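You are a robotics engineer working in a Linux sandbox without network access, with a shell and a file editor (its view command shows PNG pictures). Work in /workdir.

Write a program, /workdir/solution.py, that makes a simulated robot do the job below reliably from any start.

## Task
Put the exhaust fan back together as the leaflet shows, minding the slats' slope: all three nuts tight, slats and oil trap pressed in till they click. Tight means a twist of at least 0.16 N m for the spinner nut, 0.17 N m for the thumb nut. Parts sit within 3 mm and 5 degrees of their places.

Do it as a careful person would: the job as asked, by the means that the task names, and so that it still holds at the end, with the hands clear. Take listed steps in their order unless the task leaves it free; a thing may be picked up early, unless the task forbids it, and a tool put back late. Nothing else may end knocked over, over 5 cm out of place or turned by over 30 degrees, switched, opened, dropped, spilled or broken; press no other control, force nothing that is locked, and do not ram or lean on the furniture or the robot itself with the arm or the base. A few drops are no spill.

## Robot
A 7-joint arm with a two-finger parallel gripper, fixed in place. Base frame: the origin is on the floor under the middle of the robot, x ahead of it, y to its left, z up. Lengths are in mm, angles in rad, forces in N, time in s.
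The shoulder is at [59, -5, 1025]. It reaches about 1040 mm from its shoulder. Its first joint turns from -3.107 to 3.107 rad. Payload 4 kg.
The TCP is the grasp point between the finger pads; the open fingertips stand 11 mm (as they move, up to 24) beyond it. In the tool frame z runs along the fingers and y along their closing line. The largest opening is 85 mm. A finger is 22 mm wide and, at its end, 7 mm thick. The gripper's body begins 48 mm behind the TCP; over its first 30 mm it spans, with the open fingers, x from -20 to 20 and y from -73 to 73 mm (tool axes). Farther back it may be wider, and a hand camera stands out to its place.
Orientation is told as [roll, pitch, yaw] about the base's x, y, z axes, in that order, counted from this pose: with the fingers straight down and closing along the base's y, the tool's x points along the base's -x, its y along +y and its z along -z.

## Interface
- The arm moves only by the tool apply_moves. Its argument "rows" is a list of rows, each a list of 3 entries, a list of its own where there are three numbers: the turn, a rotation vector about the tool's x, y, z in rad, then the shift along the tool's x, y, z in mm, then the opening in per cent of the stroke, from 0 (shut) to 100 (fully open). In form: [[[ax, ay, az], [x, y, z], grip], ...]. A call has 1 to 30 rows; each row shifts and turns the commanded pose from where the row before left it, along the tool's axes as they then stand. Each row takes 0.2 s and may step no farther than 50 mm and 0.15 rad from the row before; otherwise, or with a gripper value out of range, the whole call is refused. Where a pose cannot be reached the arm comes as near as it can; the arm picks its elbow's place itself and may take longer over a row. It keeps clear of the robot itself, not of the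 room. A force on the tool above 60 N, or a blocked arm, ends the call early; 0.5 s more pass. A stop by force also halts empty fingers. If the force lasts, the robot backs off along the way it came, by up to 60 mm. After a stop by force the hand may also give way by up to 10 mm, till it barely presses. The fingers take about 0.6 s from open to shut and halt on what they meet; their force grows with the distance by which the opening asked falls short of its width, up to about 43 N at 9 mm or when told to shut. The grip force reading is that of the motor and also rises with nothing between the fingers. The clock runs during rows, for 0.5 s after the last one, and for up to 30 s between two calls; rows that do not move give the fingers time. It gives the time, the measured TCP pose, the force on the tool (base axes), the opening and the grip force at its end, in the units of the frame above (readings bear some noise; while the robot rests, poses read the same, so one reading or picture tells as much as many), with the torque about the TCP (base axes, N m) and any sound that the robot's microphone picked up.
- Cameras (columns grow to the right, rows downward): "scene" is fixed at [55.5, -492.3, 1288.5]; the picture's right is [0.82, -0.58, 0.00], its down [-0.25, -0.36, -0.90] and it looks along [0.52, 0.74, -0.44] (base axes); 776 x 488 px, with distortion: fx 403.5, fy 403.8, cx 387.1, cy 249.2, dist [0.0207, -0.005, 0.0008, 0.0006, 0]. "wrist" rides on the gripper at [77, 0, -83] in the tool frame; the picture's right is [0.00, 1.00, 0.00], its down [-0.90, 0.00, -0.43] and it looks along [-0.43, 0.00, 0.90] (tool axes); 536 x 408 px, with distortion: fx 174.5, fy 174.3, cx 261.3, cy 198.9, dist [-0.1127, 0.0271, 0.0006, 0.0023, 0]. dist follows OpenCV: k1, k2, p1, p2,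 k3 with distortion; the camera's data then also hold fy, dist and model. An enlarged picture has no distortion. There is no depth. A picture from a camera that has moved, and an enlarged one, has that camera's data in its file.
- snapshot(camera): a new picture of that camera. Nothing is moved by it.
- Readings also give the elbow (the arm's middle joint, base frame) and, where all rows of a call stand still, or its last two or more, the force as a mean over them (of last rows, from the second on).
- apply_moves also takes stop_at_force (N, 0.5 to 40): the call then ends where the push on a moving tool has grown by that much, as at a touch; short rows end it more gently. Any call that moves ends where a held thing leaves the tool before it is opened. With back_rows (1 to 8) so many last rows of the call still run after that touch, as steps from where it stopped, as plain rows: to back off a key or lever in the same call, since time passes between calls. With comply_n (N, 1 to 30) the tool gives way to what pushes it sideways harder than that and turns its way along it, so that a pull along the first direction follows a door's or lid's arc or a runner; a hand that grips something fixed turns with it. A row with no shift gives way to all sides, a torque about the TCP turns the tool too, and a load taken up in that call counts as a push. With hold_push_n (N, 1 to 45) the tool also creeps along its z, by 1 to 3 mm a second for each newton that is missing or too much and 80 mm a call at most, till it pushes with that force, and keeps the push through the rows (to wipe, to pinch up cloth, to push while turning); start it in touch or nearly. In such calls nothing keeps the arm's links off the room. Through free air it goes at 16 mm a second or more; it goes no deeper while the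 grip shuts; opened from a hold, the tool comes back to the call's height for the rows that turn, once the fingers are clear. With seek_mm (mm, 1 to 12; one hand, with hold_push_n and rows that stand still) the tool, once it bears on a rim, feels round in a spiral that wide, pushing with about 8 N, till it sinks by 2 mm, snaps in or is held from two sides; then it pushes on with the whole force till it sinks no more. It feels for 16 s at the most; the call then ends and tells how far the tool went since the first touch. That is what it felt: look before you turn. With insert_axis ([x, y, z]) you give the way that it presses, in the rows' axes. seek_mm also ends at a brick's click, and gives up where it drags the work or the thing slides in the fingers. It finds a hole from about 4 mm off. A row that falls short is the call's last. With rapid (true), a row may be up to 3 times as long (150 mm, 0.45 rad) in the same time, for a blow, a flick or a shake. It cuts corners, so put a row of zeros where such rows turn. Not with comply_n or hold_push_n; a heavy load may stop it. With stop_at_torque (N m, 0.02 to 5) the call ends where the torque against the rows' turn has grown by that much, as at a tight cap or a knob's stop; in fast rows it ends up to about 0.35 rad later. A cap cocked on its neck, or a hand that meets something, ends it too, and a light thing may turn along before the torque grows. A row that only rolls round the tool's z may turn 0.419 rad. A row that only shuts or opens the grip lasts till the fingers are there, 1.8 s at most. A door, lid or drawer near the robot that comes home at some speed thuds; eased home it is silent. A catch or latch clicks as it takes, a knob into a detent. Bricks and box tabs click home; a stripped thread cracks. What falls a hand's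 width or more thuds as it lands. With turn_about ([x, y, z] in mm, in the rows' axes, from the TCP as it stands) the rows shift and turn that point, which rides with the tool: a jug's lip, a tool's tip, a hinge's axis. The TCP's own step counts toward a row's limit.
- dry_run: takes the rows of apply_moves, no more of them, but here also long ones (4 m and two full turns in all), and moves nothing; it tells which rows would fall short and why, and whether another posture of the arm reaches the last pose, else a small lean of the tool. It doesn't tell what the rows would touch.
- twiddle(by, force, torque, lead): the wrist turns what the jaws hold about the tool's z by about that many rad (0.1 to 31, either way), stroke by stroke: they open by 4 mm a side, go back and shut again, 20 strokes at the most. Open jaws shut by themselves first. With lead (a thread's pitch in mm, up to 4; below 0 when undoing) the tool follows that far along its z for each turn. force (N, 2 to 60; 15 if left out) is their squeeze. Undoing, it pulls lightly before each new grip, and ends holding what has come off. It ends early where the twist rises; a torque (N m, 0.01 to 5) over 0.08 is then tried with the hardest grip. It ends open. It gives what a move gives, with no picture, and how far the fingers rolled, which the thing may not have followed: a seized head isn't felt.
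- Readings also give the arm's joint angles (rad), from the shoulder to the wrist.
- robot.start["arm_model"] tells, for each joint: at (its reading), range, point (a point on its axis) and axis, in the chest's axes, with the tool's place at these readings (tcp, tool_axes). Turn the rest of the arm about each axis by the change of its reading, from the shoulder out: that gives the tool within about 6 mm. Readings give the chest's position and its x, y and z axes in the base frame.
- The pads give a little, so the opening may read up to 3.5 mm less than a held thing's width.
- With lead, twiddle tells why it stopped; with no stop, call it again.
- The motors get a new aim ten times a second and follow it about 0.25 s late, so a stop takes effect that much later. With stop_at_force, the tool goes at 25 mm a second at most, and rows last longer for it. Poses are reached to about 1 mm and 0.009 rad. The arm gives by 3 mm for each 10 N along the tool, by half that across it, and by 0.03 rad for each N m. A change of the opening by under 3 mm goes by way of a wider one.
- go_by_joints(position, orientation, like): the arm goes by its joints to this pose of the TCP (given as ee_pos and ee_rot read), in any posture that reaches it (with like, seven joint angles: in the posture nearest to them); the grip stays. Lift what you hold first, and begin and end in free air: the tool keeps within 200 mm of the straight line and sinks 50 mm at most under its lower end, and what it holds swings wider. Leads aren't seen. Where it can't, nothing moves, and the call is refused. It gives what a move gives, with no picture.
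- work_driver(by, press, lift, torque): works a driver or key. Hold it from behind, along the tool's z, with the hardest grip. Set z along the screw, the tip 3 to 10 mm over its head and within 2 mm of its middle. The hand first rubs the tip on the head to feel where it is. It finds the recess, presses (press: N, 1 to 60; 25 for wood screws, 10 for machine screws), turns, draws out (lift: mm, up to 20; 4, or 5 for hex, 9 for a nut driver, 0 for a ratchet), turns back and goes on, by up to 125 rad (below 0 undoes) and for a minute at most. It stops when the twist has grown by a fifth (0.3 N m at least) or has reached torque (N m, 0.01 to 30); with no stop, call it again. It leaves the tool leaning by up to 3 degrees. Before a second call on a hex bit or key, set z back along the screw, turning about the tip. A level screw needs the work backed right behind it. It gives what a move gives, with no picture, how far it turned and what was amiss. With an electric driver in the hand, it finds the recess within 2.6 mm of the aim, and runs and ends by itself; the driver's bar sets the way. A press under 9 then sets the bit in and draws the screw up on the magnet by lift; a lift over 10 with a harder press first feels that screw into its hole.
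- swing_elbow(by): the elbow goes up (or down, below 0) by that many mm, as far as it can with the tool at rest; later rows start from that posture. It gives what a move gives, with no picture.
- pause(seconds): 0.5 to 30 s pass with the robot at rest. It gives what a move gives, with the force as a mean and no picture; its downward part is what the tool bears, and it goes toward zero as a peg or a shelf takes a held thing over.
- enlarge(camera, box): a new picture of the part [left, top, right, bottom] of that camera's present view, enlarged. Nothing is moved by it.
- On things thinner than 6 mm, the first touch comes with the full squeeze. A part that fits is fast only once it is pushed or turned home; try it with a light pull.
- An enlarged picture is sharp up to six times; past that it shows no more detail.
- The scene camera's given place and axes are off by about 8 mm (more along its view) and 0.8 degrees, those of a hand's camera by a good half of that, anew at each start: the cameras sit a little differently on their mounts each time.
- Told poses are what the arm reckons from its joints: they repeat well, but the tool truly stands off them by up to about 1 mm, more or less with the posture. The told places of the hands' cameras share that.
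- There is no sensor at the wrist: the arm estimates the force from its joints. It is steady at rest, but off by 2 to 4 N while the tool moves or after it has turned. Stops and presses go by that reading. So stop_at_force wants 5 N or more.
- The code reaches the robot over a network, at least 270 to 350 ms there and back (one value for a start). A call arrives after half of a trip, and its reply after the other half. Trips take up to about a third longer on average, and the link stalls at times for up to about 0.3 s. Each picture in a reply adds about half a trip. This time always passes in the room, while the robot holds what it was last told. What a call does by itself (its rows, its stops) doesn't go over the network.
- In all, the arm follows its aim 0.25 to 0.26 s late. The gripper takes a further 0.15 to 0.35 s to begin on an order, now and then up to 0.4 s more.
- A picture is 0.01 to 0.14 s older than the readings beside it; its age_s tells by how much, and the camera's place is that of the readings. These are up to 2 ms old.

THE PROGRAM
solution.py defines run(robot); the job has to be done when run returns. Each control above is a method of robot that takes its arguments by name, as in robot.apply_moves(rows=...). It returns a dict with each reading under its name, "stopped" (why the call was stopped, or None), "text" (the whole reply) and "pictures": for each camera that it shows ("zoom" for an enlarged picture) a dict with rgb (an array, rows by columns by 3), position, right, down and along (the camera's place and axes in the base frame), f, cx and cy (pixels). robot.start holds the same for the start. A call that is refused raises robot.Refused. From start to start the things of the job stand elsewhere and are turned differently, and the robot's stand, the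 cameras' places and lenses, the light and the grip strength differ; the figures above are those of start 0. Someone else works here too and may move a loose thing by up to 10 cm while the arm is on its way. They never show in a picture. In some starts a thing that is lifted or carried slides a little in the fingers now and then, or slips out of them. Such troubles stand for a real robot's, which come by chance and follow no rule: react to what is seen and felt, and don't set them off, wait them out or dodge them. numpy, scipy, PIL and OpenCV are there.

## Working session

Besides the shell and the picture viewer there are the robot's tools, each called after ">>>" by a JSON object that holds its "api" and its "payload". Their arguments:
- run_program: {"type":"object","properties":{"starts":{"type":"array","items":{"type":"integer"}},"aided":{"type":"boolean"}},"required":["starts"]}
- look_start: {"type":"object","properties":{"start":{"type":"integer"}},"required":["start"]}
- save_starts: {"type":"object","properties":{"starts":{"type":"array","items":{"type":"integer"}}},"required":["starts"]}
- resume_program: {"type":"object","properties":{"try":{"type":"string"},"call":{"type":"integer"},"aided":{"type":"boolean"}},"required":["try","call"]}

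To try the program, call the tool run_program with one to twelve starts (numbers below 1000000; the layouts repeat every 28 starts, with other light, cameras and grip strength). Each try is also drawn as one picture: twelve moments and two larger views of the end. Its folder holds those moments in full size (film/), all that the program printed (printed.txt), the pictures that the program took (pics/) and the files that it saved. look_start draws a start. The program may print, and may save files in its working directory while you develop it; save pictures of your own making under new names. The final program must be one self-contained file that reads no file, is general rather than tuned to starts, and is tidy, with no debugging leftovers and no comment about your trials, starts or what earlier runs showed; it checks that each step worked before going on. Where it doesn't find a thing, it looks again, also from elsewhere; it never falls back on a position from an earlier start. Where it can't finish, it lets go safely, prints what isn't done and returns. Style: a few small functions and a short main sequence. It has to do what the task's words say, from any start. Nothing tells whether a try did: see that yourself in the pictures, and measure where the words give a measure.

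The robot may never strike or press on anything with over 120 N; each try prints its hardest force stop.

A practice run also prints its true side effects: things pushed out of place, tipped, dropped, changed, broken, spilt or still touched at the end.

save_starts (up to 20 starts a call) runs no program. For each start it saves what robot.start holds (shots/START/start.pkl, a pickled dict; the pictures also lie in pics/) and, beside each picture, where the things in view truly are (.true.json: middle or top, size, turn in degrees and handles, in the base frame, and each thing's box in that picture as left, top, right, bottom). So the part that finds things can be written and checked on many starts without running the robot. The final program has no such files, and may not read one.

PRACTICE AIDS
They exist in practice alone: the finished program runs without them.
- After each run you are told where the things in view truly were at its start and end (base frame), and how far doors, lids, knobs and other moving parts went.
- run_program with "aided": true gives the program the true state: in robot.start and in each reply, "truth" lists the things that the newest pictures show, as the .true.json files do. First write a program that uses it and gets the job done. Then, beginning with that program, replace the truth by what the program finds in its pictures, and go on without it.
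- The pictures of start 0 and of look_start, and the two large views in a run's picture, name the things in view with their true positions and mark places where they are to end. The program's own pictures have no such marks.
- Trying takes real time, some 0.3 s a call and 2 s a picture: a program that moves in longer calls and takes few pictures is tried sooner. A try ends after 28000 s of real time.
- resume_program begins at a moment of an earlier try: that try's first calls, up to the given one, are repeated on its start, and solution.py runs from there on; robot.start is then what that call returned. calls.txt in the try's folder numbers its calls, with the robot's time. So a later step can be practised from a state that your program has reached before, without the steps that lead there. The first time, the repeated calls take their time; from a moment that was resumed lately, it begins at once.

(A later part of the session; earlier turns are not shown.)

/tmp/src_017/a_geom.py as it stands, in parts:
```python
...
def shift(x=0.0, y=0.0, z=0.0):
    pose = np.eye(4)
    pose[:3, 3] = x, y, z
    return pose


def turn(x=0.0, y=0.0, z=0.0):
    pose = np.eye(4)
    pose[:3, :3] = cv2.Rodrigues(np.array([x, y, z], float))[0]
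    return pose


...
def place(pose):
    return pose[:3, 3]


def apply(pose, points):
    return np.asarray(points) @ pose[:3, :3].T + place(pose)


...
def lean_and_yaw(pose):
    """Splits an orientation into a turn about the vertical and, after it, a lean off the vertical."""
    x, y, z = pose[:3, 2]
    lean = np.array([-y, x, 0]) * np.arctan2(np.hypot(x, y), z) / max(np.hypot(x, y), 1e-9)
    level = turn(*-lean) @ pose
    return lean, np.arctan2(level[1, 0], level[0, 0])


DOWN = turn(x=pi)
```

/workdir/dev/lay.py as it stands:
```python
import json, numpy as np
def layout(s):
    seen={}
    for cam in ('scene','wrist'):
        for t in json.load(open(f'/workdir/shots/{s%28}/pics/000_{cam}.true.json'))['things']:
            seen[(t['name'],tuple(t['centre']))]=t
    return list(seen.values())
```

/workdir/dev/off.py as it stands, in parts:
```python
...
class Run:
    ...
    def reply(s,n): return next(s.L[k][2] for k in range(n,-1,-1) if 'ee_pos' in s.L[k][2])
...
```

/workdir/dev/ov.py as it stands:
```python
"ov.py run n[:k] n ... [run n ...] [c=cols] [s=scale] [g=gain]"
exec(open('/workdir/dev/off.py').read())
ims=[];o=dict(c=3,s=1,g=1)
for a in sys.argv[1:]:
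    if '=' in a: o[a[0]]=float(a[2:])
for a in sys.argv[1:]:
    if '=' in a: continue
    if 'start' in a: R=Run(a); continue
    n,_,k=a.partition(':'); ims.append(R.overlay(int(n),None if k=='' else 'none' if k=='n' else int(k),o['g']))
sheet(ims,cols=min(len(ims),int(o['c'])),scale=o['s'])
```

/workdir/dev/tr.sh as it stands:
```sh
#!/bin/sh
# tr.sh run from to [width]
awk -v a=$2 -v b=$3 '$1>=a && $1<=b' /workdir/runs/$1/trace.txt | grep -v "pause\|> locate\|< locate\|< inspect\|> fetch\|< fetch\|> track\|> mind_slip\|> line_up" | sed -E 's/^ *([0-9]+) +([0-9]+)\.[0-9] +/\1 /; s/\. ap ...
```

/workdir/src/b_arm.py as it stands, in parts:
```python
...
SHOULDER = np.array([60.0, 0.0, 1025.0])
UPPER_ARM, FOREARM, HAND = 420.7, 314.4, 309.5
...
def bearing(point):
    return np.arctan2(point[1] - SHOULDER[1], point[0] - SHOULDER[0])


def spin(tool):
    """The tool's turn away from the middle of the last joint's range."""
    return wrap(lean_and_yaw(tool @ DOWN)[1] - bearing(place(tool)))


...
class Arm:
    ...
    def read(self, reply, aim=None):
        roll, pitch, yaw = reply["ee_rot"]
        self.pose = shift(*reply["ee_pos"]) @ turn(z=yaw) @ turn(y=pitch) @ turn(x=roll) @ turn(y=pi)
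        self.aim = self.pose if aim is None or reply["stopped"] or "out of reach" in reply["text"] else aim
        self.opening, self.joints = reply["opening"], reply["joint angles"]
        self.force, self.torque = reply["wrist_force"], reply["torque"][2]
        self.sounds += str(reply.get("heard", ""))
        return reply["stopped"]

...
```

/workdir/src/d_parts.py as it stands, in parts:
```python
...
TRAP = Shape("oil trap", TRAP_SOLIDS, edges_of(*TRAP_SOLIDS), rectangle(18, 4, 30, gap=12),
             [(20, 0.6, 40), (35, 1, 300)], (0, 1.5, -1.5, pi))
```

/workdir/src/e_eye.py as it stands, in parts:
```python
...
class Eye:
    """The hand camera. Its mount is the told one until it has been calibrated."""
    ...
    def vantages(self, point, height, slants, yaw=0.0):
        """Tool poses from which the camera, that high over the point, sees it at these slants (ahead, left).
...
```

>>> {"api": "run_program", "payload": {"starts": [0,1,2,3,4,8,9,10,13,15], "aided": true}}

```text
start 0: the program ran to its end; ended at 624 s after 276 calls; force stops 0; side effects: none; picture: runs/018_start0/film.png
truly, at the start (base frame, mm): fan housing middle [666.0, 169.0, 795.0], turned -98.0 degrees; shaft spacer middle [500.0, 616.0, 745.0], turned -166.0 degrees; fan rotor middle [748.0, -61.0, 757.0], turned -90.0 degrees; fibre washer middle [480.0, 522.0, 750.0], turned 142.0 degrees; louvre frame middle [682.0, 440.0, 752.0], turned -91.0 degrees; spinner nut middle [732.0, -268.0, 750.0], turned -45.0 degrees; thumb nut middle [468.0, 274.0, 747.0], turned -82.0 degrees; thumb nut middle [492.0, 90.0, 747.0], turned -78.0 degrees; louvre slat middle [550.0, -224.0, 761.0], turned -176.0 degrees; louvre slat middle [536.0, -100.0, 762.0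], turned -90.0 degrees; louvre slat middle [573.0, -100.0, 762.0], turned -90.0 degrees; louvre slat middle [610.0, -100.0, 762.0], turned -90.0 degrees; louvre slat middle [647.0, -100.0, 762.0], turned -90.0 degrees; oil trap middle [800.0, -262.0, 762.0], turned -169.0 degrees
truly, at the end (base frame, mm): fan housing middle [666.0, 169.0, 795.0], turned -99.0 degrees; fan rotor middle [682.0, 167.0, 797.0], turned -57.0 degrees; louvre frame middle [652.0, 447.0, 752.0], turned -91.0 degrees; spinner nut middle [680.0, 166.0, 825.0], turned 4.0 degrees; thumb nut middle [468.0, 274.0, 747.0], turned -82.0 degrees; thumb nut middle [492.0, 90.0, 747.0], turned -78.0 degrees; louvre slat middle [550.0, -224.0, 761.0], turned -176.0 degrees; louvre slat middle [536.0, -100.0, 762.0], turned -90.0 degrees; louvre slat middle [573.0, -100.0, 762.0], turned -90.0 degrees; louvre slat middle [610.0, -100.0, 762.0], turned -90.0 degrees; louvre slat middle [647.0, -100.0, 762.0], turned -90.0 degrees; oil trap middle [800.0, -262.0, 762.0], turned -169.0 degrees; frame tray middle [637.0, 441.0, 746.0], turned -91.0 degrees
Trouble: the washer can't be gripped where it lies.
Trouble: the fingers missed the washer.
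Trouble: the frame is no longer where it was.
Stopped: dev limit. Not fitted: 1 frame, 2 thumb nut, 5 slat, 1 oil trap.
sim 624 real 1132 cpu 58 calls 276

start 1: the program ran to its end; ended at 1590 s after 706 calls; force stops 0; side effects: none; picture: runs/018_start1/film.png
truly, at the start (base frame, mm): fan housing middle [683.0, -32.0, 795.0], turned -95.0 degrees; shaft spacer middle [573.0, 408.0, 745.0], turned 91.0 degrees; fan rotor middle [752.0, -270.0, 757.0], turned -90.0 degrees; fibre washer middle [452.0, 173.0, 742.0], turned 122.0 degrees; louvre frame middle [693.0, 233.0, 752.0], turned -89.0 degrees; spinner nut middle [762.0, -460.0, 750.0], turned 18.0 degrees; thumb nut middle [530.0, 459.0, 747.0], turned 85.0 degrees; thumb nut middle [508.0, 223.0, 751.0], turned 8.0 degrees; louvre slat middle [503.0, -310.0, 762.0], turned -90.0 degrees; louvre slat middle [485.0, -86.0, 758.0], turned 108.0 degrees; louvre slat middle [577.0, -310.0, 762.0], turned -90.0 degrees; louvre slat middle [614.0, -310.0, 762.0], turned -90.0 degrees; louvre slat middle [651.0, -310.0, 762.0], turned -90.0 degrees; oil trap middle [681.0, -481.0, 762.0], turned -43.0 degrees; rotor tray middle [655.0, -310.0, 745.0], turned -90.0 degrees
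truly, at the end (base frame, mm): fan housing middle [675.0, -28.0, 795.0], turned -95.0 degrees; fan rotor middle [691.0, -29.0, 797.0], turned -74.0 degrees; louvre frame middle [690.0, -28.0, 833.0], turned -95.0 degrees; spinner nut middle [689.0, -29.0, 825.0], turned 177.0 degrees; thumb nut middle [775.0, -128.0, 848.0], turned 30.0 degrees; thumb nut middle [791.0, 53.0, 848.0], turned 0.0 degrees; louvre slat middle [754.0, -34.0, 851.0], turned -95.0 degrees; louvre slat middle [627.0, -23.0, 851.0], turned -95.0 degrees; louvre slat middle [722.0, -31.0, 851.0], turned -95.0 degrees; louvre slat middle [658.0, -25.0, 851.0], turned -95.0 degrees; louvre slat middle [690.0, -28.0, 851.0], turned -95.0 degrees; oil trap middle [570.0, -18.0, 813.0], turned -95.0 degrees; rotor tray middle [655.0, -310.0, 745.0], turned -90.0 degrees
The fan is together.
sim 1590 real 3280 cpu 41 calls 706

start 2: the program ran to its end; ended at 1515 s after 663 calls; force stops 0; side effects: none; picture: runs/018_start2/film.png
truly, at the start (base frame, mm): fan housing middle [645.0, 254.0, 795.0], turned 91.0 degrees; shaft spacer middle [519.0, 743.0, 745.0], turned 166.0 degrees; fan rotor middle [702.0, 30.0, 757.0], turned -90.0 degrees; fibre washer middle [450.0, 371.0, 742.0], turned -152.0 degrees; louvre frame middle [646.0, 530.0, 752.0], turned -92.0 degrees; spinner nut middle [596.0, -161.0, 750.0], turned -58.0 degrees; thumb nut middle [429.0, 220.0, 747.0], turned -54.0 degrees; thumb nut middle [454.0, 303.0, 747.0], turned 94.0 degrees; louvre slat middle [416.0, 24.0, 760.0], turned 76.0 degrees; louvre slat middle [490.0, -10.0, 762.0], turned -90.0 degrees; louvre slat middle [527.0, -10.0, 762.0], turned -90.0 degrees; louvre slat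 middle [564.0, -10.0, 762.0], turned -90.0 degrees; louvre slat middle [601.0, -10.0, 762.0], turned -90.0 degrees; oil trap middle [694.0, -218.0, 762.0], turned 77.0 degrees; rotor tray middle [605.0, -10.0, 745.0], turned -90.0 degrees
truly, at the end (base frame, mm): fan housing middle [643.0, 255.0, 795.0], turned 90.0 degrees; fan rotor middle [631.0, 255.0, 797.0], turned -65.0 degrees; louvre frame middle [630.0, 255.0, 833.0], turned 90.0 degrees; spinner nut middle [629.0, 255.0, 825.0], turned 44.0 degrees; thumb nut middle [535.0, 346.0, 848.0], turned 172.0 degrees; thumb nut middle [534.0, 164.0, 848.0], turned -81.0 degrees; louvre slat middle [630.0, 255.0, 851.0], turned 90.0 degrees; louvre slat middle [598.0, 255.0, 851.0], turned 90.0 degrees; louvre slat middle [694.0, 254.0, 851.0], turned 90.0 degrees; louvre slat middle [566.0, 255.0, 851.0], turned 90.0 degrees; louvre slat middle [662.0, 254.0, 851.0], turned 90.0 degrees; oil trap middle [694.0, -218.0, 762.0], turned 77.0 degrees
Trouble: the arm was held up: it falls short or presses on something.
Trouble: the arm was held up: it falls short or presses on something.
Trouble: the arm was held up: it falls short or presses on something.
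Stopped: dev limit. Not fitted: 1 oil trap.
sim 1515 real 2903 cpu 48 calls 663

start 3: the program ran to its end; ended at 1675 s after 775 calls; force stops 0; side effects: none; picture: runs/018_start3/film.png
truly, at the start (base frame, mm): fan housing middle [619.0, 52.0, 795.0], turned -89.0 degrees; shaft spacer middle [566.0, 527.0, 745.0], turned 151.0 degrees; fan rotor middle [702.0, -170.0, 757.0], turned -90.0 degrees; fibre washer middle [508.0, 333.0, 751.0], turned -129.0 degrees; louvre frame middle [648.0, 322.0, 752.0], turned -89.0 degrees; spinner nut middle [796.0, -389.0, 750.0], turned -145.0 degrees; thumb nut middle [397.0, 394.0, 747.0], turned 26.0 degrees; thumb nut middle [783.0, 88.0, 747.0], turned -160.0 degrees; louvre slat middle [452.0, 40.0, 758.0], turned 94.0 degrees; louvre slat middle [490.0, -210.0, 762.0], turned -90.0 degrees; louvre slat middle [527.0, -210.0, 762.0], turned -90.0 degrees; louvre slat middle [564.0, -210.0, 762.0], turned -90.0 degrees; louvre slat middle [641.0, -355.0, 760.0], turned 95.0 degrees; oil trap middle [737.0, -295.0, 766.0], turned 157.0 degrees; frame tray middle [603.0, 320.0, 746.0], turned -89.0 degrees
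truly, at the end (base frame, mm): fan housing middle [619.0, 51.0, 795.0], turned -90.0 degrees; fan rotor middle [635.0, 51.0, 797.0], turned -67.0 degrees; louvre frame middle [633.0, 52.0, 833.0], turned -90.0 degrees; spinner nut middle [633.0, 52.0, 825.0], turned -127.0 degrees; thumb nut middle [727.0, 143.0, 848.0], turned 9.0 degrees; thumb nut middle [728.0, -39.0, 848.0], turned 176.0 degrees; louvre slat middle [569.0, 52.0, 851.0], turned -90.0 degrees; louvre slat middle [633.0, 52.0, 851.0], turned -90.0 degrees; louvre slat middle [665.0, 52.0, 851.0], turned -90.0 degrees; louvre slat middle [697.0, 52.0, 851.0], turned -90.0 degrees; louvre slat middle [601.0, 52.0, 851.0], turned -90.0 degrees; oil trap middle [514.0, 51.0, 813.0], turned -90.0 degrees; rotor tray middle [605.0, -210.0, 745.0], turned -90.0 degrees
Trouble: the thumb nut can't be gripped where it lies.
The fan is together.
sim 1675 real 3216 cpu 61 calls 775

start 4: the program ran to its end; ended at 1640 s after 717 calls; force stops 0; side effects: none; picture: runs/018_start4/film.png
truly, at the start (base frame, mm): fan housing middle [619.0, 149.0, 795.0], turned -90.0 degrees; shaft spacer middle [634.0, 589.0, 745.0], turned -62.0 degrees; fan rotor middle [692.0, -80.0, 757.0], turned -91.0 degrees; fibre washer middle [430.0, 264.0, 742.0], turned 94.0 degrees; louvre frame middle [640.0, 440.0, 752.0], turned -90.0 degrees; spinner nut middle [664.0, -318.0, 750.0], turned 148.0 degrees; thumb nut middle [694.0, 293.0, 747.0], turned 84.0 degrees; thumb nut middle [446.0, 630.0, 747.0], turned -78.0 degrees; louvre slat middle [443.0, -117.0, 762.0], turned -91.0 degrees; louvre slat middle [480.0, -117.0, 762.0], turned -91.0 degrees; louvre slat middle [517.0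, -118.0, 762.0], turned -91.0 degrees; louvre slat middle [554.0, -118.0, 762.0], turned -91.0 degrees; louvre slat middle [591.0, -119.0, 762.0], turned -91.0 degrees; oil trap middle [702.0, -219.0, 766.0], turned -132.0 degrees; rotor tray middle [595.0, -119.0, 745.0], turned -91.0 degrees
truly, at the end (base frame, mm): fan housing middle [619.0, 150.0, 795.0], turned -90.0 degrees; fan rotor middle [636.0, 150.0, 797.0], turned -71.0 degrees; louvre frame middle [634.0, 150.0, 833.0], turned -89.0 degrees; spinner nut middle [634.0, 150.0, 825.0], turned 179.0 degrees; thumb nut middle [729.0, 60.0, 848.0], turned -33.0 degrees; thumb nut middle [727.0, 242.0, 848.0], turned -102.0 degrees; louvre slat middle [570.0, 149.0, 851.0], turned -89.0 degrees; louvre slat middle [698.0, 151.0, 851.0], turned -89.0 degrees; louvre slat middle [602.0, 149.0, 851.0], turned -89.0 degrees; louvre slat middle [666.0, 150.0, 851.0], turned -89.0 degrees; louvre slat middle [634.0, 150.0, 851.0], turned -89.0 degrees; oil trap middle [702.0, -219.0, 766.0], turned -132.0 degrees; rotor tray middle [595.0, -119.0, 745.0], turned -91.0 degrees
Trouble: the housing is not where it was.
The fan is together.
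sim 1640 real 3440 cpu 46 calls 717

start 8: the program ran to its end; ended at 1804 s after 756 calls; force stops 0; side effects: none; picture: runs/018_start8/film.png
truly, at the start (base frame, mm): fan housing middle [672.0, 120.0, 795.0], turned -82.0 degrees; shaft spacer middle [472.0, 376.0, 749.0], turned -41.0 degrees; fan rotor middle [702.0, -121.0, 757.0], turned -90.0 degrees; fibre washer middle [436.0, 218.0, 742.0], turned -84.0 degrees; louvre frame middle [640.0, 390.0, 752.0], turned -90.0 degrees; spinner nut middle [709.0, -356.0, 750.0], turned 33.0 degrees; thumb nut middle [434.0, 89.0, 747.0], turned -31.0 degrees; thumb nut middle [503.0, 581.0, 747.0], turned 87.0 degrees; louvre slat middle [431.0, -212.0, 761.0], turned 87.0 degrees; louvre slat middle [490.0, -160.0, 762.0], turned -90.0 degrees; louvre slat middle [527.0, -160.0, 762.0], turned -90.0 degrees; louvre slat middle [564.0, -160.0, 762.0], turned -90.0 degrees; louvre slat middle [601.0, -160.0, 762.0], turned -90.0 degrees; oil trap middle [645.0, -305.0, 762.0], turned 0.0 degrees; rotor tray middle [605.0, -160.0, 745.0], turned -90.0 degrees
truly, at the end (base frame, mm): fan housing middle [651.0, 122.0, 795.0], turned -87.0 degrees; fan rotor middle [667.0, 123.0, 797.0], turned -64.0 degrees; louvre frame middle [666.0, 124.0, 833.0], turned -87.0 degrees; spinner nut middle [665.0, 123.0, 825.0], turned 69.0 degrees; thumb nut middle [765.0, 38.0, 848.0], turned -9.0 degrees; thumb nut middle [754.0, 219.0, 848.0], turned 71.0 degrees; louvre slat middle [634.0, 122.0, 851.0], turned -87.0 degrees; louvre slat middle [602.0, 120.0, 851.0], turned -87.0 degrees; louvre slat middle [666.0, 124.0, 851.0], turned -87.0 degrees; louvre slat middle [730.0, 127.0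, 851.0], turned -87.0 degrees; louvre slat middle [698.0, 125.0, 851.0], turned -87.0 degrees; oil trap middle [645.0, -305.0, 762.0], turned 0.0 degrees; rotor tray middle [605.0, -160.0, 745.0], turned -90.0 degrees
Trouble: the frame is no longer where it was.
Trouble: the nut is not between the fingers.
Stopped: dev limit. Not fitted: 1 oil trap.
sim 1804 real 3703 cpu 60 calls 756

start 9: the program ran to its end; ended at 1612 s after 688 calls; force stops 0; side effects: none; picture: runs/018_start9/film.png
truly, at the start (base frame, mm): fan housing middle [611.0, 209.0, 795.0], turned -92.0 degrees; shaft spacer middle [512.0, 437.0, 749.0], turned -89.0 degrees; fan rotor middle [716.0, -76.0, 757.0], turned 175.0 degrees; fibre washer middle [478.0, 402.0, 746.0], turned -120.0 degrees; louvre frame middle [640.0, 490.0, 752.0], turned -90.0 degrees; spinner nut middle [757.0, -255.0, 750.0], turned -92.0 degrees; thumb nut middle [476.0, 650.0, 747.0], turned 122.0 degrees; thumb nut middle [445.0, 217.0, 747.0], turned 4.0 degrees; louvre slat middle [453.0, -60.0, 762.0], turned -90.0 degrees; louvre slat middle [403.0, -151.0, 758.0], turned -88.0 degrees; louvre slat middle [527.0, -60.0, 762.0], turned -90.0 degrees; louvre slat middle [564.0, -60.0, 762.0], turned -90.0 degrees; louvre slat middle [601.0, -60.0, 762.0], turned -90.0 degrees; oil trap middle [703.0, -229.0, 762.0], turned 103.0 degrees; rotor tray middle [605.0, -60.0, 745.0], turned -90.0 degrees
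truly, at the end (base frame, mm): fan housing middle [606.0, 206.0, 795.0], turned -93.0 degrees; fan rotor middle [620.0, 203.0, 797.0], turned 175.0 degrees; louvre frame middle [621.0, 205.0, 833.0], turned -93.0 degrees; spinner nut middle [620.0, 205.0, 825.0], turned -63.0 degrees; thumb nut middle [719.0, 291.0, 848.0], turned 101.0 degrees; thumb nut middle [710.0, 109.0, 848.0], turned -169.0 degrees; louvre slat middle [557.0, 208.0, 851.0], turned -93.0 degrees; louvre slat middle [589.0, 207.0, 851.0], turned -93.0 degrees; louvre slat middle [621.0, 205.0, 851.0], turned -93.0 degrees; louvre slat middle [653.0, 203.0, 851.0], turned -93.0 degrees; louvre slat middle [685.0, 202.0, 851.0], turned -93.0 degrees; oil trap middle [703.0, -229.0, 762.0], turned 103.0 degrees
Trouble: the rotor is no longer where it was.
Trouble: the arm was held up: it falls short or presses on something.
Trouble: the arm was held up: it falls short or presses on something.
Stopped: dev limit. Not fitted: 1 oil trap.
sim 1612 real 3252 cpu 69 calls 688

start 10: the program ran to its end; ended at 1538 s after 652 calls; force stops 0; side effects: none; picture: runs/018_start10/film.png
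truly, at the start (base frame, mm): fan housing middle [572.0, 223.0, 795.0], turned -98.0 degrees; shaft spacer middle [442.0, 480.0, 749.0], turned -148.0 degrees; fan rotor middle [652.0, -20.0, 757.0], turned -90.0 degrees; fibre washer middle [347.0, 407.0, 742.0], turned -123.0 degrees; louvre frame middle [590.0, 490.0, 752.0], turned -90.0 degrees; spinner nut middle [710.0, -232.0, 750.0], turned -117.0 degrees; thumb nut middle [363.0, 517.0, 747.0], turned 105.0 degrees; thumb nut middle [406.0, 294.0, 747.0], turned -115.0 degrees; louvre slat middle [403.0, -60.0, 762.0], turned -90.0 degrees; louvre slat middle [354.0, 67.0, 758.0], turned 81.0 degrees; louvre slat middle [477.0, -60.0, 762.0], turned -90.0 degrees; louvre slat middle [514.0, -60.0, 762.0], turned -90.0 degrees; louvre slat middle [551.0, -60.0, 762.0], turned -90.0 degrees; oil trap middle [587.0, -238.0, 753.0], turned -153.0 degrees; rotor tray middle [555.0, -60.0, 745.0], turned -90.0 degrees; fan leaflet middle [909.0, -63.0, 873.0], turned -107.0 degrees
truly, at the end (base frame, mm): fan housing middle [572.0, 223.0, 795.0], turned -99.0 degrees; fan rotor middle [588.0, 221.0, 797.0], turned -64.0 degrees; louvre frame middle [587.0, 221.0, 833.0], turned -99.0 degrees; spinner nut middle [586.0, 220.0, 825.0], turned -40.0 degrees; thumb nut middle [694.0, 295.0, 848.0], turned -88.0 degrees; thumb nut middle [664.0, 115.0, 848.0], turned 35.0 degrees; louvre slat middle [403.0, -60.0, 762.0], turned -90.0 degrees; louvre slat middle [354.0, 67.0, 758.0], turned 81.0 degrees; louvre slat middle [587.0, 221.0, 851.0], turned -99.0 degrees; louvre slat middle [650.0, 211.0, 851.0], turned -99.0 degrees; louvre slat middle [618.0, 216.0, 851.0], turned -99.0 degrees; oil trap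 middle [587.0, -238.0, 753.0], turned -153.0 degrees; fan leaflet middle [909.0, -63.0, 873.0], turned -107.0 degrees; rotor tray middle [555.0, -60.0, 745.0], turned -90.0 degrees
Trouble: the spinner nut is no longer where it was.
Trouble: the spinner nut can't be gripped where it lies.
Stopped: no slat is to be seen. Not fitted: 2 slat, 1 oil trap.
sim 1538 real 2986 cpu 144 calls 652

start 13: the program ran to its end; ended at 1507 s after 690 calls; force stops 0; side effects: none; picture: runs/018_start13/film.png
truly, at the start (base frame, mm): fan housing middle [625.0, 29.0, 795.0], turned -92.0 degrees; shaft spacer middle [506.0, 402.0, 749.0], turned -88.0 degrees; fan rotor middle [702.0, -221.0, 757.0], turned -90.0 degrees; fibre washer middle [458.0, 96.0, 742.0], turned 71.0 degrees; louvre frame middle [640.0, 290.0, 752.0], turned -90.0 degrees; spinner nut middle [790.0, -103.0, 750.0], turned 73.0 degrees; thumb nut middle [620.0, 453.0, 747.0], turned -111.0 degrees; thumb nut middle [558.0, 471.0, 747.0], turned 146.0 degrees; louvre slat middle [418.0, -222.0, 760.0], turned -106.0 degrees; louvre slat middle [490.0, -260.0, 762.0], turned -90.0 degrees; louvre slat middle [527.0, -260.0, 762.0], turned -90.0 degrees; louvre slat middle [564.0, -260.0, 762.0], turned -90.0 degrees; louvre slat middle [731.0, -399.0, 760.0], turned -78.0 degrees; oil trap middle [625.0, -432.0, 762.0], turned -49.0 degrees
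truly, at the end (base frame, mm): fan housing middle [626.0, 30.0, 795.0], turned -93.0 degrees; fan rotor middle [642.0, 29.0, 797.0], turned -69.0 degrees; louvre frame middle [641.0, 29.0, 833.0], turned -92.0 degrees; spinner nut middle [641.0, 29.0, 825.0], turned 83.0 degrees; thumb nut middle [739.0, 116.0, 848.0], turned -125.0 degrees; thumb nut middle [731.0, -66.0, 848.0], turned 81.0 degrees; louvre slat middle [577.0, 32.0, 851.0], turned -92.0 degrees; louvre slat middle [705.0, 27.0, 851.0], turned -92.0 degrees; louvre slat middle [673.0, 28.0, 851.0], turned -92.0 degrees; louvre slat middle [641.0, 29.0, 851.0], turned -92.0 degrees; louvre slat middle [609.0, 31.0, 851.0], turned -92.0 degrees; oil trap middle [521.0, 34.0, 813.0], turned -93.0 degrees; rotor tray middle [605.0, -260.0, 745.0], turned -90.0 degrees
Trouble: the spinner nut is no longer where it was.
The fan is together.
sim 1507 real 2982 cpu 60 calls 690

start 15: the program ran to its end; ended at 1839 s after 806 calls; force stops 0; side effects: none; picture: runs/018_start15/film.png
truly, at the start (base frame, mm): fan housing middle [685.0, 169.0, 795.0], turned -93.0 degrees; shaft spacer middle [468.0, 269.0, 745.0], turned 85.0 degrees; fan rotor middle [752.0, -70.0, 757.0], turned -90.0 degrees; fibre washer middle [534.0, 343.0, 746.0], turned -139.0 degrees; louvre frame middle [690.0, 440.0, 752.0], turned -90.0 degrees; spinner nut middle [597.0, -305.0, 750.0], turned 63.0 degrees; thumb nut middle [489.0, 187.0, 747.0], turned 156.0 degrees; thumb nut middle [510.0, 612.0, 747.0], turned -178.0 degrees; louvre slat middle [503.0, -110.0, 762.0], turned -90.0 degrees; louvre slat middle [540.0, -110.0, 762.0], turned -90.0 degrees; louvre slat middle [463.0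, -124.0, 758.0], turned -88.0 degrees; louvre slat middle [614.0, -110.0, 762.0], turned -90.0 degrees; louvre slat middle [651.0, -110.0, 762.0], turned -90.0 degrees; oil trap middle [723.0, -197.0, 766.0], turned 0.0 degrees
truly, at the end (base frame, mm): fan housing middle [665.0, 170.0, 795.0], turned -101.0 degrees; fan rotor middle [681.0, 167.0, 797.0], turned -73.0 degrees; fibre washer middle [679.0, 167.0, 812.0], turned 174.0 degrees; louvre frame middle [679.0, 169.0, 833.0], turned -101.0 degrees; spinner nut middle [679.0, 167.0, 825.0], turned 88.0 degrees; thumb nut middle [754.0, 60.0, 848.0], turned 132.0 degrees; thumb nut middle [789.0, 239.0, 848.0], turned 160.0 degrees; louvre slat middle [648.0, 175.0, 851.0], turned -102.0 degrees; louvre slat middle [679.0, 169.0, 851.0], turned -101.0 degrees; louvre slat middle [617.0, 181.0, 851.0], turned -102.0 degrees; louvre slat middle [742.0, 156.0, 851.0], turned -101.0 degrees; louvre slat middle [711.0, 162.0, 851.0], turned -102.0 degrees; oil trap middle [725.0, -198.0, 766.0], turned 0.0 degrees; rotor tray middle [655.0, -110.0, 745.0], turned -90.0 degrees; fan leaflet middle [1029.0, -80.0, 873.0], turned -94.0 degrees
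Trouble: the arm was held up: stopped in row 1: the held thing left the tool; the commanded pose is now the measured one.
Trouble: the nut is not between the fingers.
Trouble: the housing is not where it was.
Stopped: dev limit. Not fitted: 1 oil trap.
sim 1838 real 3628 cpu 72 calls 806
```

```bash
cd /workdir && for s in 1 2 4; do n=$(grep "> install.*oil trap" runs/018_start$s/trace.txt | awk '{print $1}'); echo "== $s"; sh dev/tr.sh 018_start$s $((n+1)) $((n+45)) 140 | head -62; done
```

```text
== 1
673 . 16 [479.5 -494.5 919.7] F [1.5 -0.12 -0.69] Tz 0.0 op 24.8 
675 . 12 [714.1 -353.4 931.9] F [0.05 -0.23 0.46] Tz 0.13 op 24.8 
676 < identify [[0.78 <679.76 -480.39 740.22 y-43.0 l0.0>]] 
676 truth [([681.0 -481.0 762.0] -43.0 0)]
676 < fitting_grip [Grip(w27 lean0.20) <0.00 -119.40 49.30 y0.0 l0.0>] 
676 > pick oil trap <679.76 -480.39 741.35 y-43.0 l0.0> Grip(w27 lean0.20)
677 . 12 [671.3 -472.2 838.7] F [0.74 -0.25 -0.65] Tz 0.18 op 36.8 
678 ~ oil trap [v678] 0.81 [-0.02 -0.34 -0.83] [ 0. -0. 0.26]
678 ~ oil trap [v674 v676 v678] 0.79 [-0.01 -0.13 -1.23] [ 0. -0. 0.18]
679 . 9 {_force: 20} [675.3 -476.3 810.2] F [-0.31 0.13 0.82] Tz -0.16 op 36.8 
680 . 8 {_force: 15} [677.0 -477.7 798.0] F [0.39 0.26 -1.0] Tz 0.07 op 36.8 
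681 . 3 [677.1 -477.7 798.4] F [0.21 -0.12 -0.78] Tz 0.12 op 26.8 
682 ~ oil trap [v682] 0.73 [ 0.33 -0.56 -0. ] [ 0.5 -0.05 -0.43]
683 . 6 [677.1 -478.0 828.5] F [0.61 0.14 -1.2] Tz -0.08 op 26.8 
683 > insert oil trap <0.00 -119.40 49.30 y0.0 l0.0>
684 . 24 [570.7 -13.5 899.7] F [0.97 0.4 -2.09] Tz -0.07 op 26.8 
685 ~ oil trap [v685] 0.84 [ 0.12 0.08 -0. ] [ 0.07 -0. -0.04]
685 ~ oil trap [v685] 0.84 [-0.29 0.03 0.13] [-0.07 -0.28 -0.02]
685 ~ oil trap [v685] 0.83 [-0.31 0.03 -2.85] [-0.07 -0.29 -0.02]
685 ~ oil trap [v685] 0.48 [ 4.49 0.04 -5.56] [0.01 0.93 0.05]
685 ~ oil trap [v685] 0.65 [ 1.98 0.72 -4.51] [-0.18 0.33 0.43]
685 ~ oil trap [v685] 0.83 [4.27 0.04 0.92] [-0.08 4.27 -0.02]
686 ~ pocket [v686] 0.83 [-0.97 -1.45 0. ] [0. 0. 0.01]
687 . 6 [570.2 -13.8 886.4] F [0.95 0.4 -1.12] Tz 0.05 op 26.8 
688 . 3 [570.1 -14.8 886.8] F [1.25 0.44 -1.97] Tz 0.02 op 26.8 
689 . 3 [570.0 -13.9 887.3] F [0.6 0.69 -0.57] Tz 0.01 op 26.8 
689 < line_up <570.11 -14.25 848.84 y-95.7 l11.5> 
689 truth [([675.0 -28.0 795.0] -95.0 0) ([571.0 -17.0 863.0] -96.0 0)]
690 . 11 {_force: 10} [570.4 -14.4 875.7] F [1.03 -0.73 -0.15] Tz -0.05 op 26.8 
691 . 8 {_force: 15} [570.1 -14.4 866.7] F [-1.29 0.85 4.1] Tz 0.1 op 26.8 
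691 > release 
692 . 3 [570.2 -14.3 865.7] F [-0.01 0.56 3.44] Tz -0.02 op 36.8 
693 . 7 [571.2 -7.1 905.1] F [0.96 1.05 -1.69] Tz -0.15 op 36.8 
694 . 3 [571.2 -7.1 905.0] F [0.88 1.49 -1.52] Tz -0.11 op 0.0 
695 . 16 [569.1 -18.1 882.8] F [-0.87 -0.77 0.52] Tz 0.06 op 0.0 
696 . 15 {_force: 35} [569.7 -18.1 859.3] F [-1.7 0.28 8.86] Tz 0.02 op 0.0 [heard: snap]
697 . 6 [569.3 -17.9 887.5] F [-0.3 0.67 0.58] Tz -0.15 op 0.0 
697 > height_over oil trap <0.00 -119.40 49.30 y0.0 l0.0>
697 > find_fan oil trap
698 . 7 [614.7 -102.7 970.1] F [-0.01 0.01 0.73] Tz -0.08 op 0.0 
700 . 7 [621.0 46.3 970.2] F [0.51 1.14 0.73] Tz -0.03 op 0.0 
701 ~ frame [v699 v701] 0.70 [ 1.06 1.26 -0.02] [-0. 0. 0.07] 2
702 . 7 [502.8 77.1 936.8] F [0.9 0.72 0.98] Tz -0.03 op 0.0 
704 . 9 [497.6 -109.3 937.3] F [0.69 0.92 0.78] Tz 0.07 op 0.0 
705 ~ oil trap [v703 v705] 0.73 [-0.91 0.23 -2.01] [-0.16 -0.39 0.02] 13
705 < height_over -2.01 
705 truth [([675.0 -28.0 795.0] -95.0 0) ([570.0 -18.0 813.0] -95.0 0)]
706 . 6 [497.4 -109.4 1037.3] F [0.53 0.29 0.61] Tz -0.1 op 0.0 
== 2
600 . 15 [571.4 -214.3 924.1] F [-0.63 -0.27 -0.76] Tz -0.1 op 25.3 
602 . 22 [425.7 -117.6 928.7] F [-0.4 0.1 -0.5] Tz -0.03 op 25.3 [out of reach approached as far as the arm can: row 7 (row 7: joint 4 at it
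602 !! inspect the arm was held up: it falls short or presses on something
602 > free_hand 
602 > release 
603 . 3 [425.8 -117.6 928.8] F [-0.26 0.05 -0.51] Tz -0.02 op 33.2 
604 . 7 [402.8 -109.3 960.3] F [-0.48 0.06 -0.55] Tz -0.02 op 33.2 
605 . 7 [402.8 -109.3 971.8] F [0.5 0.9 -0.5] Tz -0.14 op 33.2 ["out of reach approached as far as the arm can: row 1 (row 1: the arm would 
606 . 7 [403.3 -108.7 1105.0] F [0.28 0.93 0.44] Tz -0.11 op 33.2 
607 . go_by 0 {sition: [460.15 -127.59 1105.0] tation: [0.0 0.0 2.83] like: [-0.31 0.3 0.0 1.5 0.0 1.3 0.0]} [460.3 -127.2 1105.2] F [-0.4 -
607 > survey 
608 . 30 [465.0 689.2 1041.0] F [0.12 -0.16 0.27] Tz -0.11 op 33.2 
610 . 8 [573.8 556.0 1050.8] F [-0.15 -0.41 -0.9] Tz -0.06 op 33.2 
612 . 9 [664.2 380.0 1053.5] F [0.24 0.0 -0.02] Tz -0.08 op 33.2 
614 . 9 [746.2 197.0 1051.7] F [0.88 -1.0 -0.22] Tz 0.0 op 33.2 
616 . 9 [817.9 13.1 1051.0] F [-0.47 -0.3 1.23] Tz -0.02 op 33.2 
618 . 11 [597.2 -80.4 1063.5] F [-0.47 0.35 -0.49] Tz 0.09 op 33.2 
620 . 9 [508.1 96.3 1064.2] F [0.04 -0.08 0.18] Tz -0.04 op 33.2 
622 . 9 [429.9 271.5 1064.6] F [-0.06 -0.23 0.11] Tz -0.01 op 33.2 
624 . 9 [356.5 454.6 1063.5] F [-0.57 -0.3 0.29] Tz 0.0 op 33.2 
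626 . 10 [287.3 661.5 1055.8] F [0.4 0.14 -0.12] Tz -0.02 op 33.2 
627 loose spacer []
627 loose rotor []
627 loose washer []
627 loose spinner nut []
627 loose frame []
627 loose thumb nut []
627 loose slat []
627 loose oil trap [[0.72 <693.63 -217.18 742.65 y77.6 l0.0>]]
627 > inspect oil trap <693.63 -217.18 742.65 y77.6 l0.0>
628 . 30 [565.0 -183.9 921.5] F [0.1 0.4 -0.5] Tz -0.1 op 33.2 
629 . 3 [574.2 -211.6 917.2] F [0.24 0.78 -0.34] Tz -0.14 op 33.2 
631 . 22 [428.4 -116.9 923.9] F [-0.2 0.6 -0.8] Tz -0.09 op 33.2 [out of reach approached as far as the arm can: row 7 (row 7: joint 4 at it
631 !! inspect the arm was held up: it falls short or presses on something
631 > free_hand 
631 > release 
632 . 3 [428.4 -116.9 923.8] F [-0.43 0.56 -0.74] Tz -0.08 op 41.2 
633 . 6 [404.7 -108.7 954.4] F [-0.14 0.36 -0.45] Tz -0.05 op 41.2 
634 . 8 [404.9 -108.5 1105.8] F [0.62 0.51 0.17] Tz -0.03 op 41.2 
635 . go_by 0 {sition: [460.56 -126.31 1105.0] tation: [0.0 0.0 2.84] like: [-0.31 0.3 0.0 1.5 0.0 1.3 0.0]} [460.2 -126.6 1105.1] F [-1.0 0
635 > survey 
636 . 25 [506.7 536.6 1056.4] F [-1.01 -0.57 -0.25] Tz 0.09 op 41.2 
638 . 9 [574.8 339.4 1064.5] F [-0.83 -0.29 -0.43] Tz -0.14 op 41.2 
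640 . 9 [655.3 158.3 1065.0] F [-0.64 -0.39 0.97] Tz -0.08 op 41.2 
642 . 9 [757.7 -24.6 1054.9] F [0.29 0.11 -0.55] Tz -0.01 op 41.2 
644 . 9 [803.3 -201.2 1048.9] F [0.3 -0.19 -1.54] Tz -0.01 op 41.2 
== 4
683 . 15 [666.4 -303.8 950.9] F [-0.92 -0.3 0.36] Tz 0.06 op 23.7 
685 . 11 [597.4 -68.9 924.5] F [-1.53 0.51 -0.76] Tz -0.11 op 23.7 
686 < identify [[0.72 <702.06 -218.86 744.24 y-131.8 l0.0>]] 
686 truth [([702.0 -219.0 766.0] -132.0 0)]
686 < fitting_grip [Grip(w56 lean0.00) <0.00 -119.40 49.30 y0.0 l0.0>] 
686 > pick oil trap <702.06 -218.86 744.24 y-131.8 l0.0> Grip(w56 lean0.00)
687 . 14 [702.1 -219.3 838.6] F [-0.14 -1.22 1.04] Tz -0.08 op 70.5 
688 ~ oil trap [v688] 0.70 [ 0.14 0.12 -1.07] [-0. -0. -0.07]
688 ~ oil trap [v684 v686 v688] 0.69 [ 0.1 0.03 -0.18] [0. 0. 0.08]
689 . 9 {_force: 20} [702.0 -218.3 810.1] F [0.43 1.49 0.62] Tz 0.07 op 70.5 
690 . 8 {_force: 15} [702.2 -218.2 798.2] F [0.98 -0.12 1.42] Tz 0.04 op 70.5 
691 . 3 [702.3 -218.2 798.5] F [0.52 -0.03 1.25] Tz 0.03 op 56.0 
692 ~ oil trap [v692] 0.50 [ 0.25 -0.51 0.01] [-0.26 0.05 -0.02]
693 . 6 [702.2 -217.7 828.8] F [0.32 0.96 -0.76] Tz -0.19 op 56.0 
693 > insert oil trap <0.00 -119.40 49.30 y0.0 l0.0>
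694 . 22 [513.5 147.9 894.1] F [1.1 0.27 -1.51] Tz -0.03 op 56.0 
695 ~ oil trap [v695] 0.56 [-0.09 -0.03 0. ] [ 0.13 -0.03 -0.17]
695 ~ oil trap [v695] 0.53 [ 0.36 -0.08 2.12] [-0.04 3.74 0.14]
695 ~ oil trap [v695] 0.54 [ 0.5 -0.03 -1.66] [0.01 2.53 0.2 ]
695 ~ oil trap [v695] 0.39 [-0.01 -0.01 3.26] [0. 0.41 0.2 ]
695 ~ oil trap [v695] 0.53 [ 1.06 -0.64 -1.82] [-0.36 1.75 -0.06]
695 ~ oil trap [v695] 0.53 [ 4.66 -0.07 2.3 ] [-0.02 8.29 0.16]
696 ~ pocket [v696] 0.23 [-0.01 0.78 -0. ] [-0. -0. -0.]
696 !! track the housing is not where it was
696 > free_hand 
696 > put_down <702.16 -218.83 744.05 y-131.7 l0.0>
697 . 23 [702.1 -219.0 814.1] F [0.89 0.45 -0.6] Tz -0.15 op 56.0 
698 . 10 {_force: 10} [701.9 -218.4 798.7] F [-0.59 1.61 0.75] Tz 0.14 op 56.0 
698 > release 
699 . 3 [701.5 -218.3 796.8] F [1.07 0.46 -0.21] Tz 0.15 op 70.9 
700 . 6 [701.1 -218.1 836.6] F [0.38 0.59 -2.56] Tz 0.05 op 70.9 
700 > height_over oil trap <0.00 -119.40 49.30 y0.0 l0.0>
700 > find_fan oil trap
701 . 16 [589.8 65.3 974.0] F [1.12 1.21 -2.23] Tz -0.01 op 70.9 
703 . 7 [550.9 208.3 974.2] F [1.48 0.01 -2.6] Tz 0.2 op 70.9 
704 ~ frame [v702 v704] 0.72 [-0.19 -0.22 -0.01] [0. 0. 0.12] 2
705 . 7 [421.7 220.2 941.1] F [1.26 0.33 -2.5] Tz 0.18 op 70.9 
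707 . 9 [479.3 42.5 941.6] F [1.58 0.33 -2.63] Tz -0.02 op 70.9 
708 ~ oil trap [v706 v708] 0.65 [ 0.05 0.35 -1.81] [-0.72 0.11 -0.05] 13
708 < height_over -1.81 
708 truth [([619.0 150.0 795.0] -90.0 0) ([702.0 -219.0 766.0] -132.0 0)]
708 > height_over oil trap <0.00 -119.40 49.30 y0.0 l0.0>
708 > find_fan oil trap
709 . 6 [588.3 64.7 974.3] F [1.21 0.05 -1.97] Tz 0.08 op 70.9 
711 . 7 [549.9 208.2 973.3] F [1.55 0.03 -3.48] Tz -0.04 op 70.9 
712 ~ frame [v710 v712] 0.69 [ 0.27 0.23 -0.01] [-0. -0. -0.12] 2
713 . 7 [422.8 219.6 941.6] F [1.75 -0.24 -2.43] Tz 0.07 op 70.9 
715 . 9 [480.2 42.7 941.3] F [1.08 -0.27 -2.22] Tz 0.01 op 70.9 
716 ~ oil trap [v714 v716] 0.61 [ 0.15 0.21 -1.03] [-0.22 0.18 -0.06] 13
716 < height_over -1.03 
716 truth [([619.0 150.0 795.0] -90.0 0) ([702.0 -219.0 766.0] -132.0 0)]
716 < install None cpu4
717 . 6 [479.7 43.0 1041.5] F [1.52 -0.04 -2.22] Tz -0.09 op 70.9 
```

```bash
cd /workdir && python3 dev/ov.py 018_start1 686 703 705 018_start4 696 706 708 c=3 s=0.9; grep "out of reach" runs/018_*/trace.txt | sed -E 's/runs.018_//; s/trace.txt: +//; s/ +/ /g; s/F \[.*out of reach, approached as far as the arm can//' | cut -c1-260; python3 - <<'E'
exec(open('/workdir/dev/off.py').read())
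R=Run('018_start2')
for n in (14,100,200,300,400,450,500,550,590,600,602): r=R.reply(n); print(n,r['ee_pos'],r['joint angles'],r['elbow'])
E
```

```text
start2/602 1386.1 . apply 22 [425.7, -117.6, 928.7] : row 7 (row 7: joint 4 at its end (1 is at the shoulder); short by 25.0 mm and 0.035 rad)']
start2/605 1391.4 . apply 7 [402.8, -109.3, 971.8] : row 1 (row 1: the arm would meet the robot's body; short by 18.0 mm and 0.0 rad)"]
start2/631 1447.3 . apply 22 [428.4, -116.9, 923.9] : row 7 (row 7: joint 4 at its end (1 is at the shoulder); short by 26.0 mm and 0.052 rad)']
start2/658 1503.0 . apply 22 [426.2, -118.6, 927.5] : row 7 (row 7: joint 4 at its end (1 is at the shoulder); short by 26.0 mm and 0.052 rad)']
start9/656 1525.6 . apply 20 [323.7, 42.4, 961.8] : row 8 (row 8: joint 4 at its end (1 is at the shoulder); short by 25.0 mm and 0.07 rad)']
start9/683 1577.9 . apply 22 [418.0, -134.5, 929.5] : row 7 (row 7: joint 4 at its end (1 is at the shoulder); short by 24.0 mm and 0.035 rad)']
14 [680.0, 120.1, 954.5] [-0.215, 1.117, -0.731, 0.576, 0.099, 1.676, 1.726] [425.9, -87.1, 1212.9]
100 [449.7, 370.2, 762.7] [0.449, 0.949, -0.555, 1.494, 0.592, 0.871, -0.323] [370.0, 142.0, 1271.9]
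200 [630.2, 254.0, 841.2] [0.117, 1.052, -0.761, 1.033, 0.668, 1.281, 0.052] [422.1, 35.0, 1237.0]
300 [537.0, 344.6, 868.5] [0.173, 1.075, -1.117, 1.19, 0.935, 1.384, -0.058] [423.9, 54.0, 1230.2]
400 [535.4, 164.2, 868.0] [0.922, 0.845, 1.068, 1.595, -0.789, 1.187, -1.747] [259.1, 248.0, 1300.0]
450 [537.2, 297.2, 967.7] [0.19, 0.686, -0.7, 1.293, 0.482, 1.218, -0.485] [320.0, 43.0, 1353.1]
500 [661.5, 254.4, 906.8] [0.164, 1.08, -0.829, 0.733, 0.7, 1.534, 0.892] [425.0, 53.0, 1227.1]
550 [490.0, -9.3, 796.4] [-0.14, 0.646, -0.164, 1.89, 0.164, 0.618, -1.695] [309.2, -40.9, 1361.0]
590 [565.4, 254.5, 885.0] [0.147, 0.848, -0.639, 1.253, 0.487, 1.21, 0.763] [369.9, 39.0, 1306.0]
600 [571.4, -214.3, 924.1] [-0.534, 0.476, -0.168, 1.74, 0.096, 0.557, 0.0] [223.1, -102.2, 1399.0]
602 [425.7, -117.6, 928.7] [-0.34, 0.086, -0.047, 2.529, -0.206, -0.138, 0.178] [92.1, -17.1, 1444.1]
```

View /workdir/view/a.png

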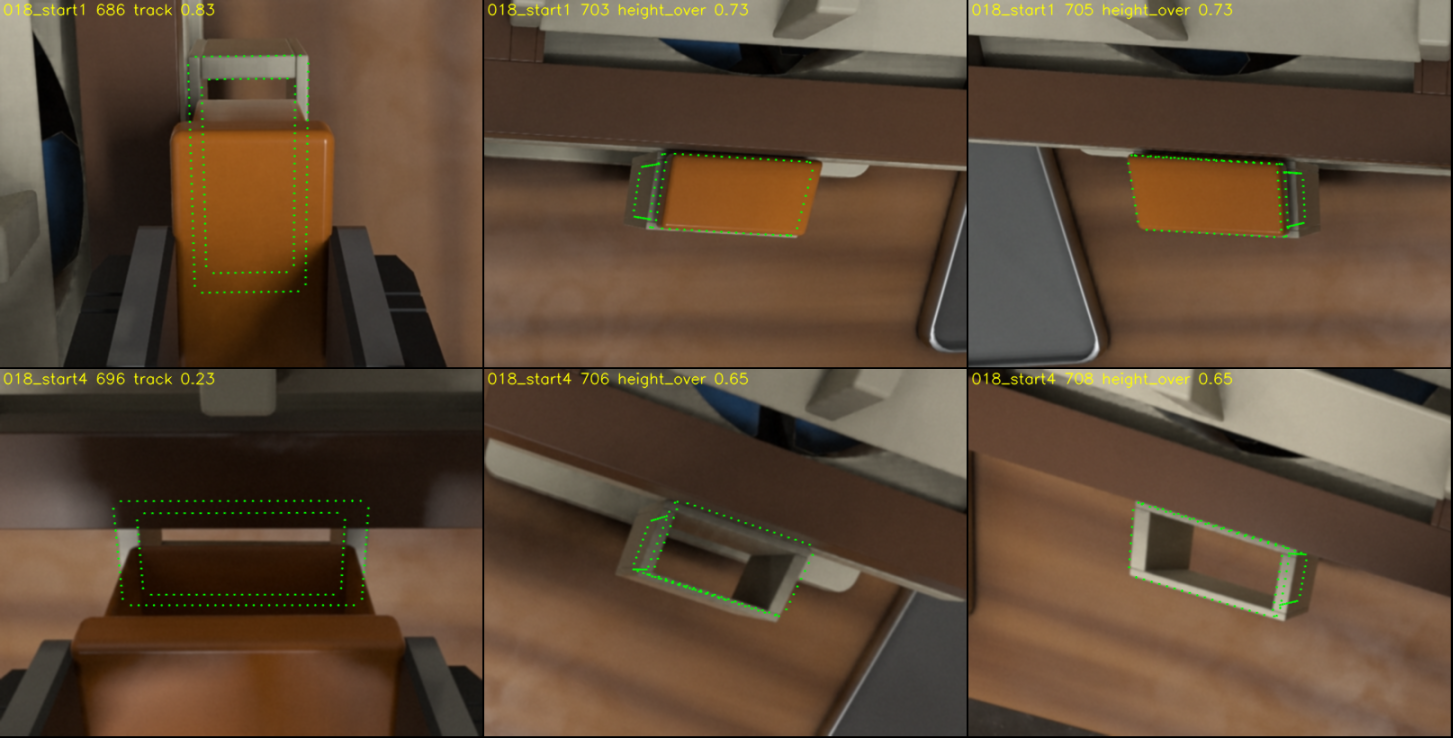

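```bash
cd /workdir && python3 - <<'E'
exec(open('/workdir/dev/off.py').read())
R=Run('018_start2'); e=Eye.__new__(Eye); vars(e).update(vars(R.eye))
rough=shift(693.63,-217.18,742.65)@turn(z=np.radians(77.6)); point=apply(rough,TRAP.middle)
across=np.arctan2(rough[1, 0], rough[0, 0]) - bearing(point); slant=apply(turn(z=across), [0.2, 0.45, 0])[:2]; print(slant)
T=e.vantages(point,270,[slant,-slant])
for t in T: print(place(t),lean_and_yaw(t@DOWN),spin(t),norm(apply(t,[0,0,-HAND])-SHOULDER),apply(t,[0,0,-HAND]))
print(R.L[0][2]['arm_model'])
E
for s in 0 3 10; do echo == $s; grep -B7 "!!" runs/018_start$s/trace.txt | grep -v "apply\|locate" | sed -E 's/^ *([0-9]+) +([0-9]+)\.[0-9] +/\1 /; s/  +/ /g' | cut -c1-170; done
```

```text
[-0.47  0.15]
[ 572.48 -213.58  923.15] (array([-0.12, -0.36,  0.  ]), np.float64(-0.3302061640596265)) 0.06466671898238507 478.12718709604576 [ 463.83 -176.34 1210.55]
[ 94.    99.86 938.02] (array([-0.43, -1.25,  0.  ]), np.float64(-0.33020616405962655)) -1.5728449674659777 318.1829143060906 [-189.61  197.06 1014.89]
{'at': [2.14867, -0.60092, 1.43885, 1.63974, 0.59516, 1.58773, 2.41536], 'range': [[-3.05433, 3.05433], [-2.19911, 2.19911], [-3.05433, 3.05433], [0.03491, 2.53073], [-3.05433, 3.05433], [-2.04204, 2.04204], [-3.05433, 3.05433]], 'point': [[60.0, 0.0, -128.4], [64.5, 2.9, 0.0], [134.8, -93.2, 173.5], [196.2, -188.9, 350.6], [348.6, -46.8, 357.8], [427.7, 23.7, 359.7], [427.7, 23.8, 192.2]], 'axis': [[0.0, 0.0, 1.0], [-0.8376, -0.5463, 0.0], [-0.3089, 0.4736, -0.8248], [-0.5568, 0.613, 0.5605], [-0.748, -0.6635, -0.0174], [-0.6636, 0.7481, -0.0001], [-0.0004, -0.0002, 1.0]], 'slides': [False, False, False, False, False, False, False], 'tcp': [427.7, 23.9, 50.2], 'tool_axes': [[-1.0, 0.0007, -0.0004], [0.0007, 1.0, 0.0002], [0.0004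, 0.0002, -1.0]]}
== 0
89 > inspect washer <481.60 520.81 752.16 y-120.0 l48.7>
93 < identify [[0.88 <478.38 521.95 748.10 y81.8 l18.8>]] 
93 truth [([480.0, 522.0, 750.0], 142.0, 19)]
93 < inspect [<478.38 521.95 748.10 y81.8 l18.8> [v91 v93]] 
93 !! turning_grip the washer can't be gripped where it lies
--
121 ~ washer [v121] 0.81 [0.68 0.08 0.41] [-0. -0. 0.04]
121 ~ washer [v117 v119 v121] 0.84 [ 0.15 0.04 -0.36] [-0. 0. 0.]
125 !! pick the fingers missed the washer
--
271 truth [([682.0, 440.0, 752.0], -91.0, 0), ([637.0, 441.0, 746.0], -91.0, 0)]
271 < inspect [<680.93 440.37 743.89 y-91.3 l0.0> [v269 v271]] 
271 < fitting_grip [Grip(w27 lean0.00) <0.00 0.00 84.40 y0.0 l0.0>] 
271 > pick frame <680.93 440.37 743.89 y-91.3 l0.0> Grip(w27 lean0.00)
273 ~ frame [v273] 0.18 [-0.55 1.02 -2.27] [-0. -0. 0.4]
273 !! pick the frame is no longer where it was
== 3
377 < identify [[0.55 <908.84 -250.97 756.45 y-178.3 l92.1>]] 
377 truth [([727.0, 144.0, 848.0], 10.0, 0), ([783.0, 88.0, 747.0], -160.0, 0)]
377 < inspect [<908.84 -250.97 756.45 y-178.3 l92.1> [v375 v377]] 
377 !! turning_grip the thumb nut can't be gripped where it lies
== 10
122 truth [([710.0, -232.0, 750.0], -117.0, 0)]
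122 < inspect [<709.76 -231.78 740.98 y-0.8 l0.0> [v120 v122]] 
122 < fitting_grip [Grip(w31 lean0.00) <0.00 0.00 73.70 y0.0 l0.0>] 
122 > pick spinner nut <709.76 -231.78 740.98 y-0.8 l0.0> Grip(w31 lean0.00)
124 ~ spinner nut [v124] 0.05 [ 0.19 -0.5 -0.27] [ 0. 0. -0.]
124 !! pick the spinner nut is no longer where it was
--
130 > inspect spinner nut <397.02 48.06 742.90 y0.0 l0.0>
134 < identify [[0.54 <413.05 -94.73 759.52 y91.1 l92.6>]] 
134 truth [([669.0, -317.0, 750.0], -124.0, 0)]
134 < inspect [<413.05 -94.73 759.52 y91.1 l92.6> [v132 v134]] 
134 !! turning_grip the spinner nut can't be gripped where it lies
```

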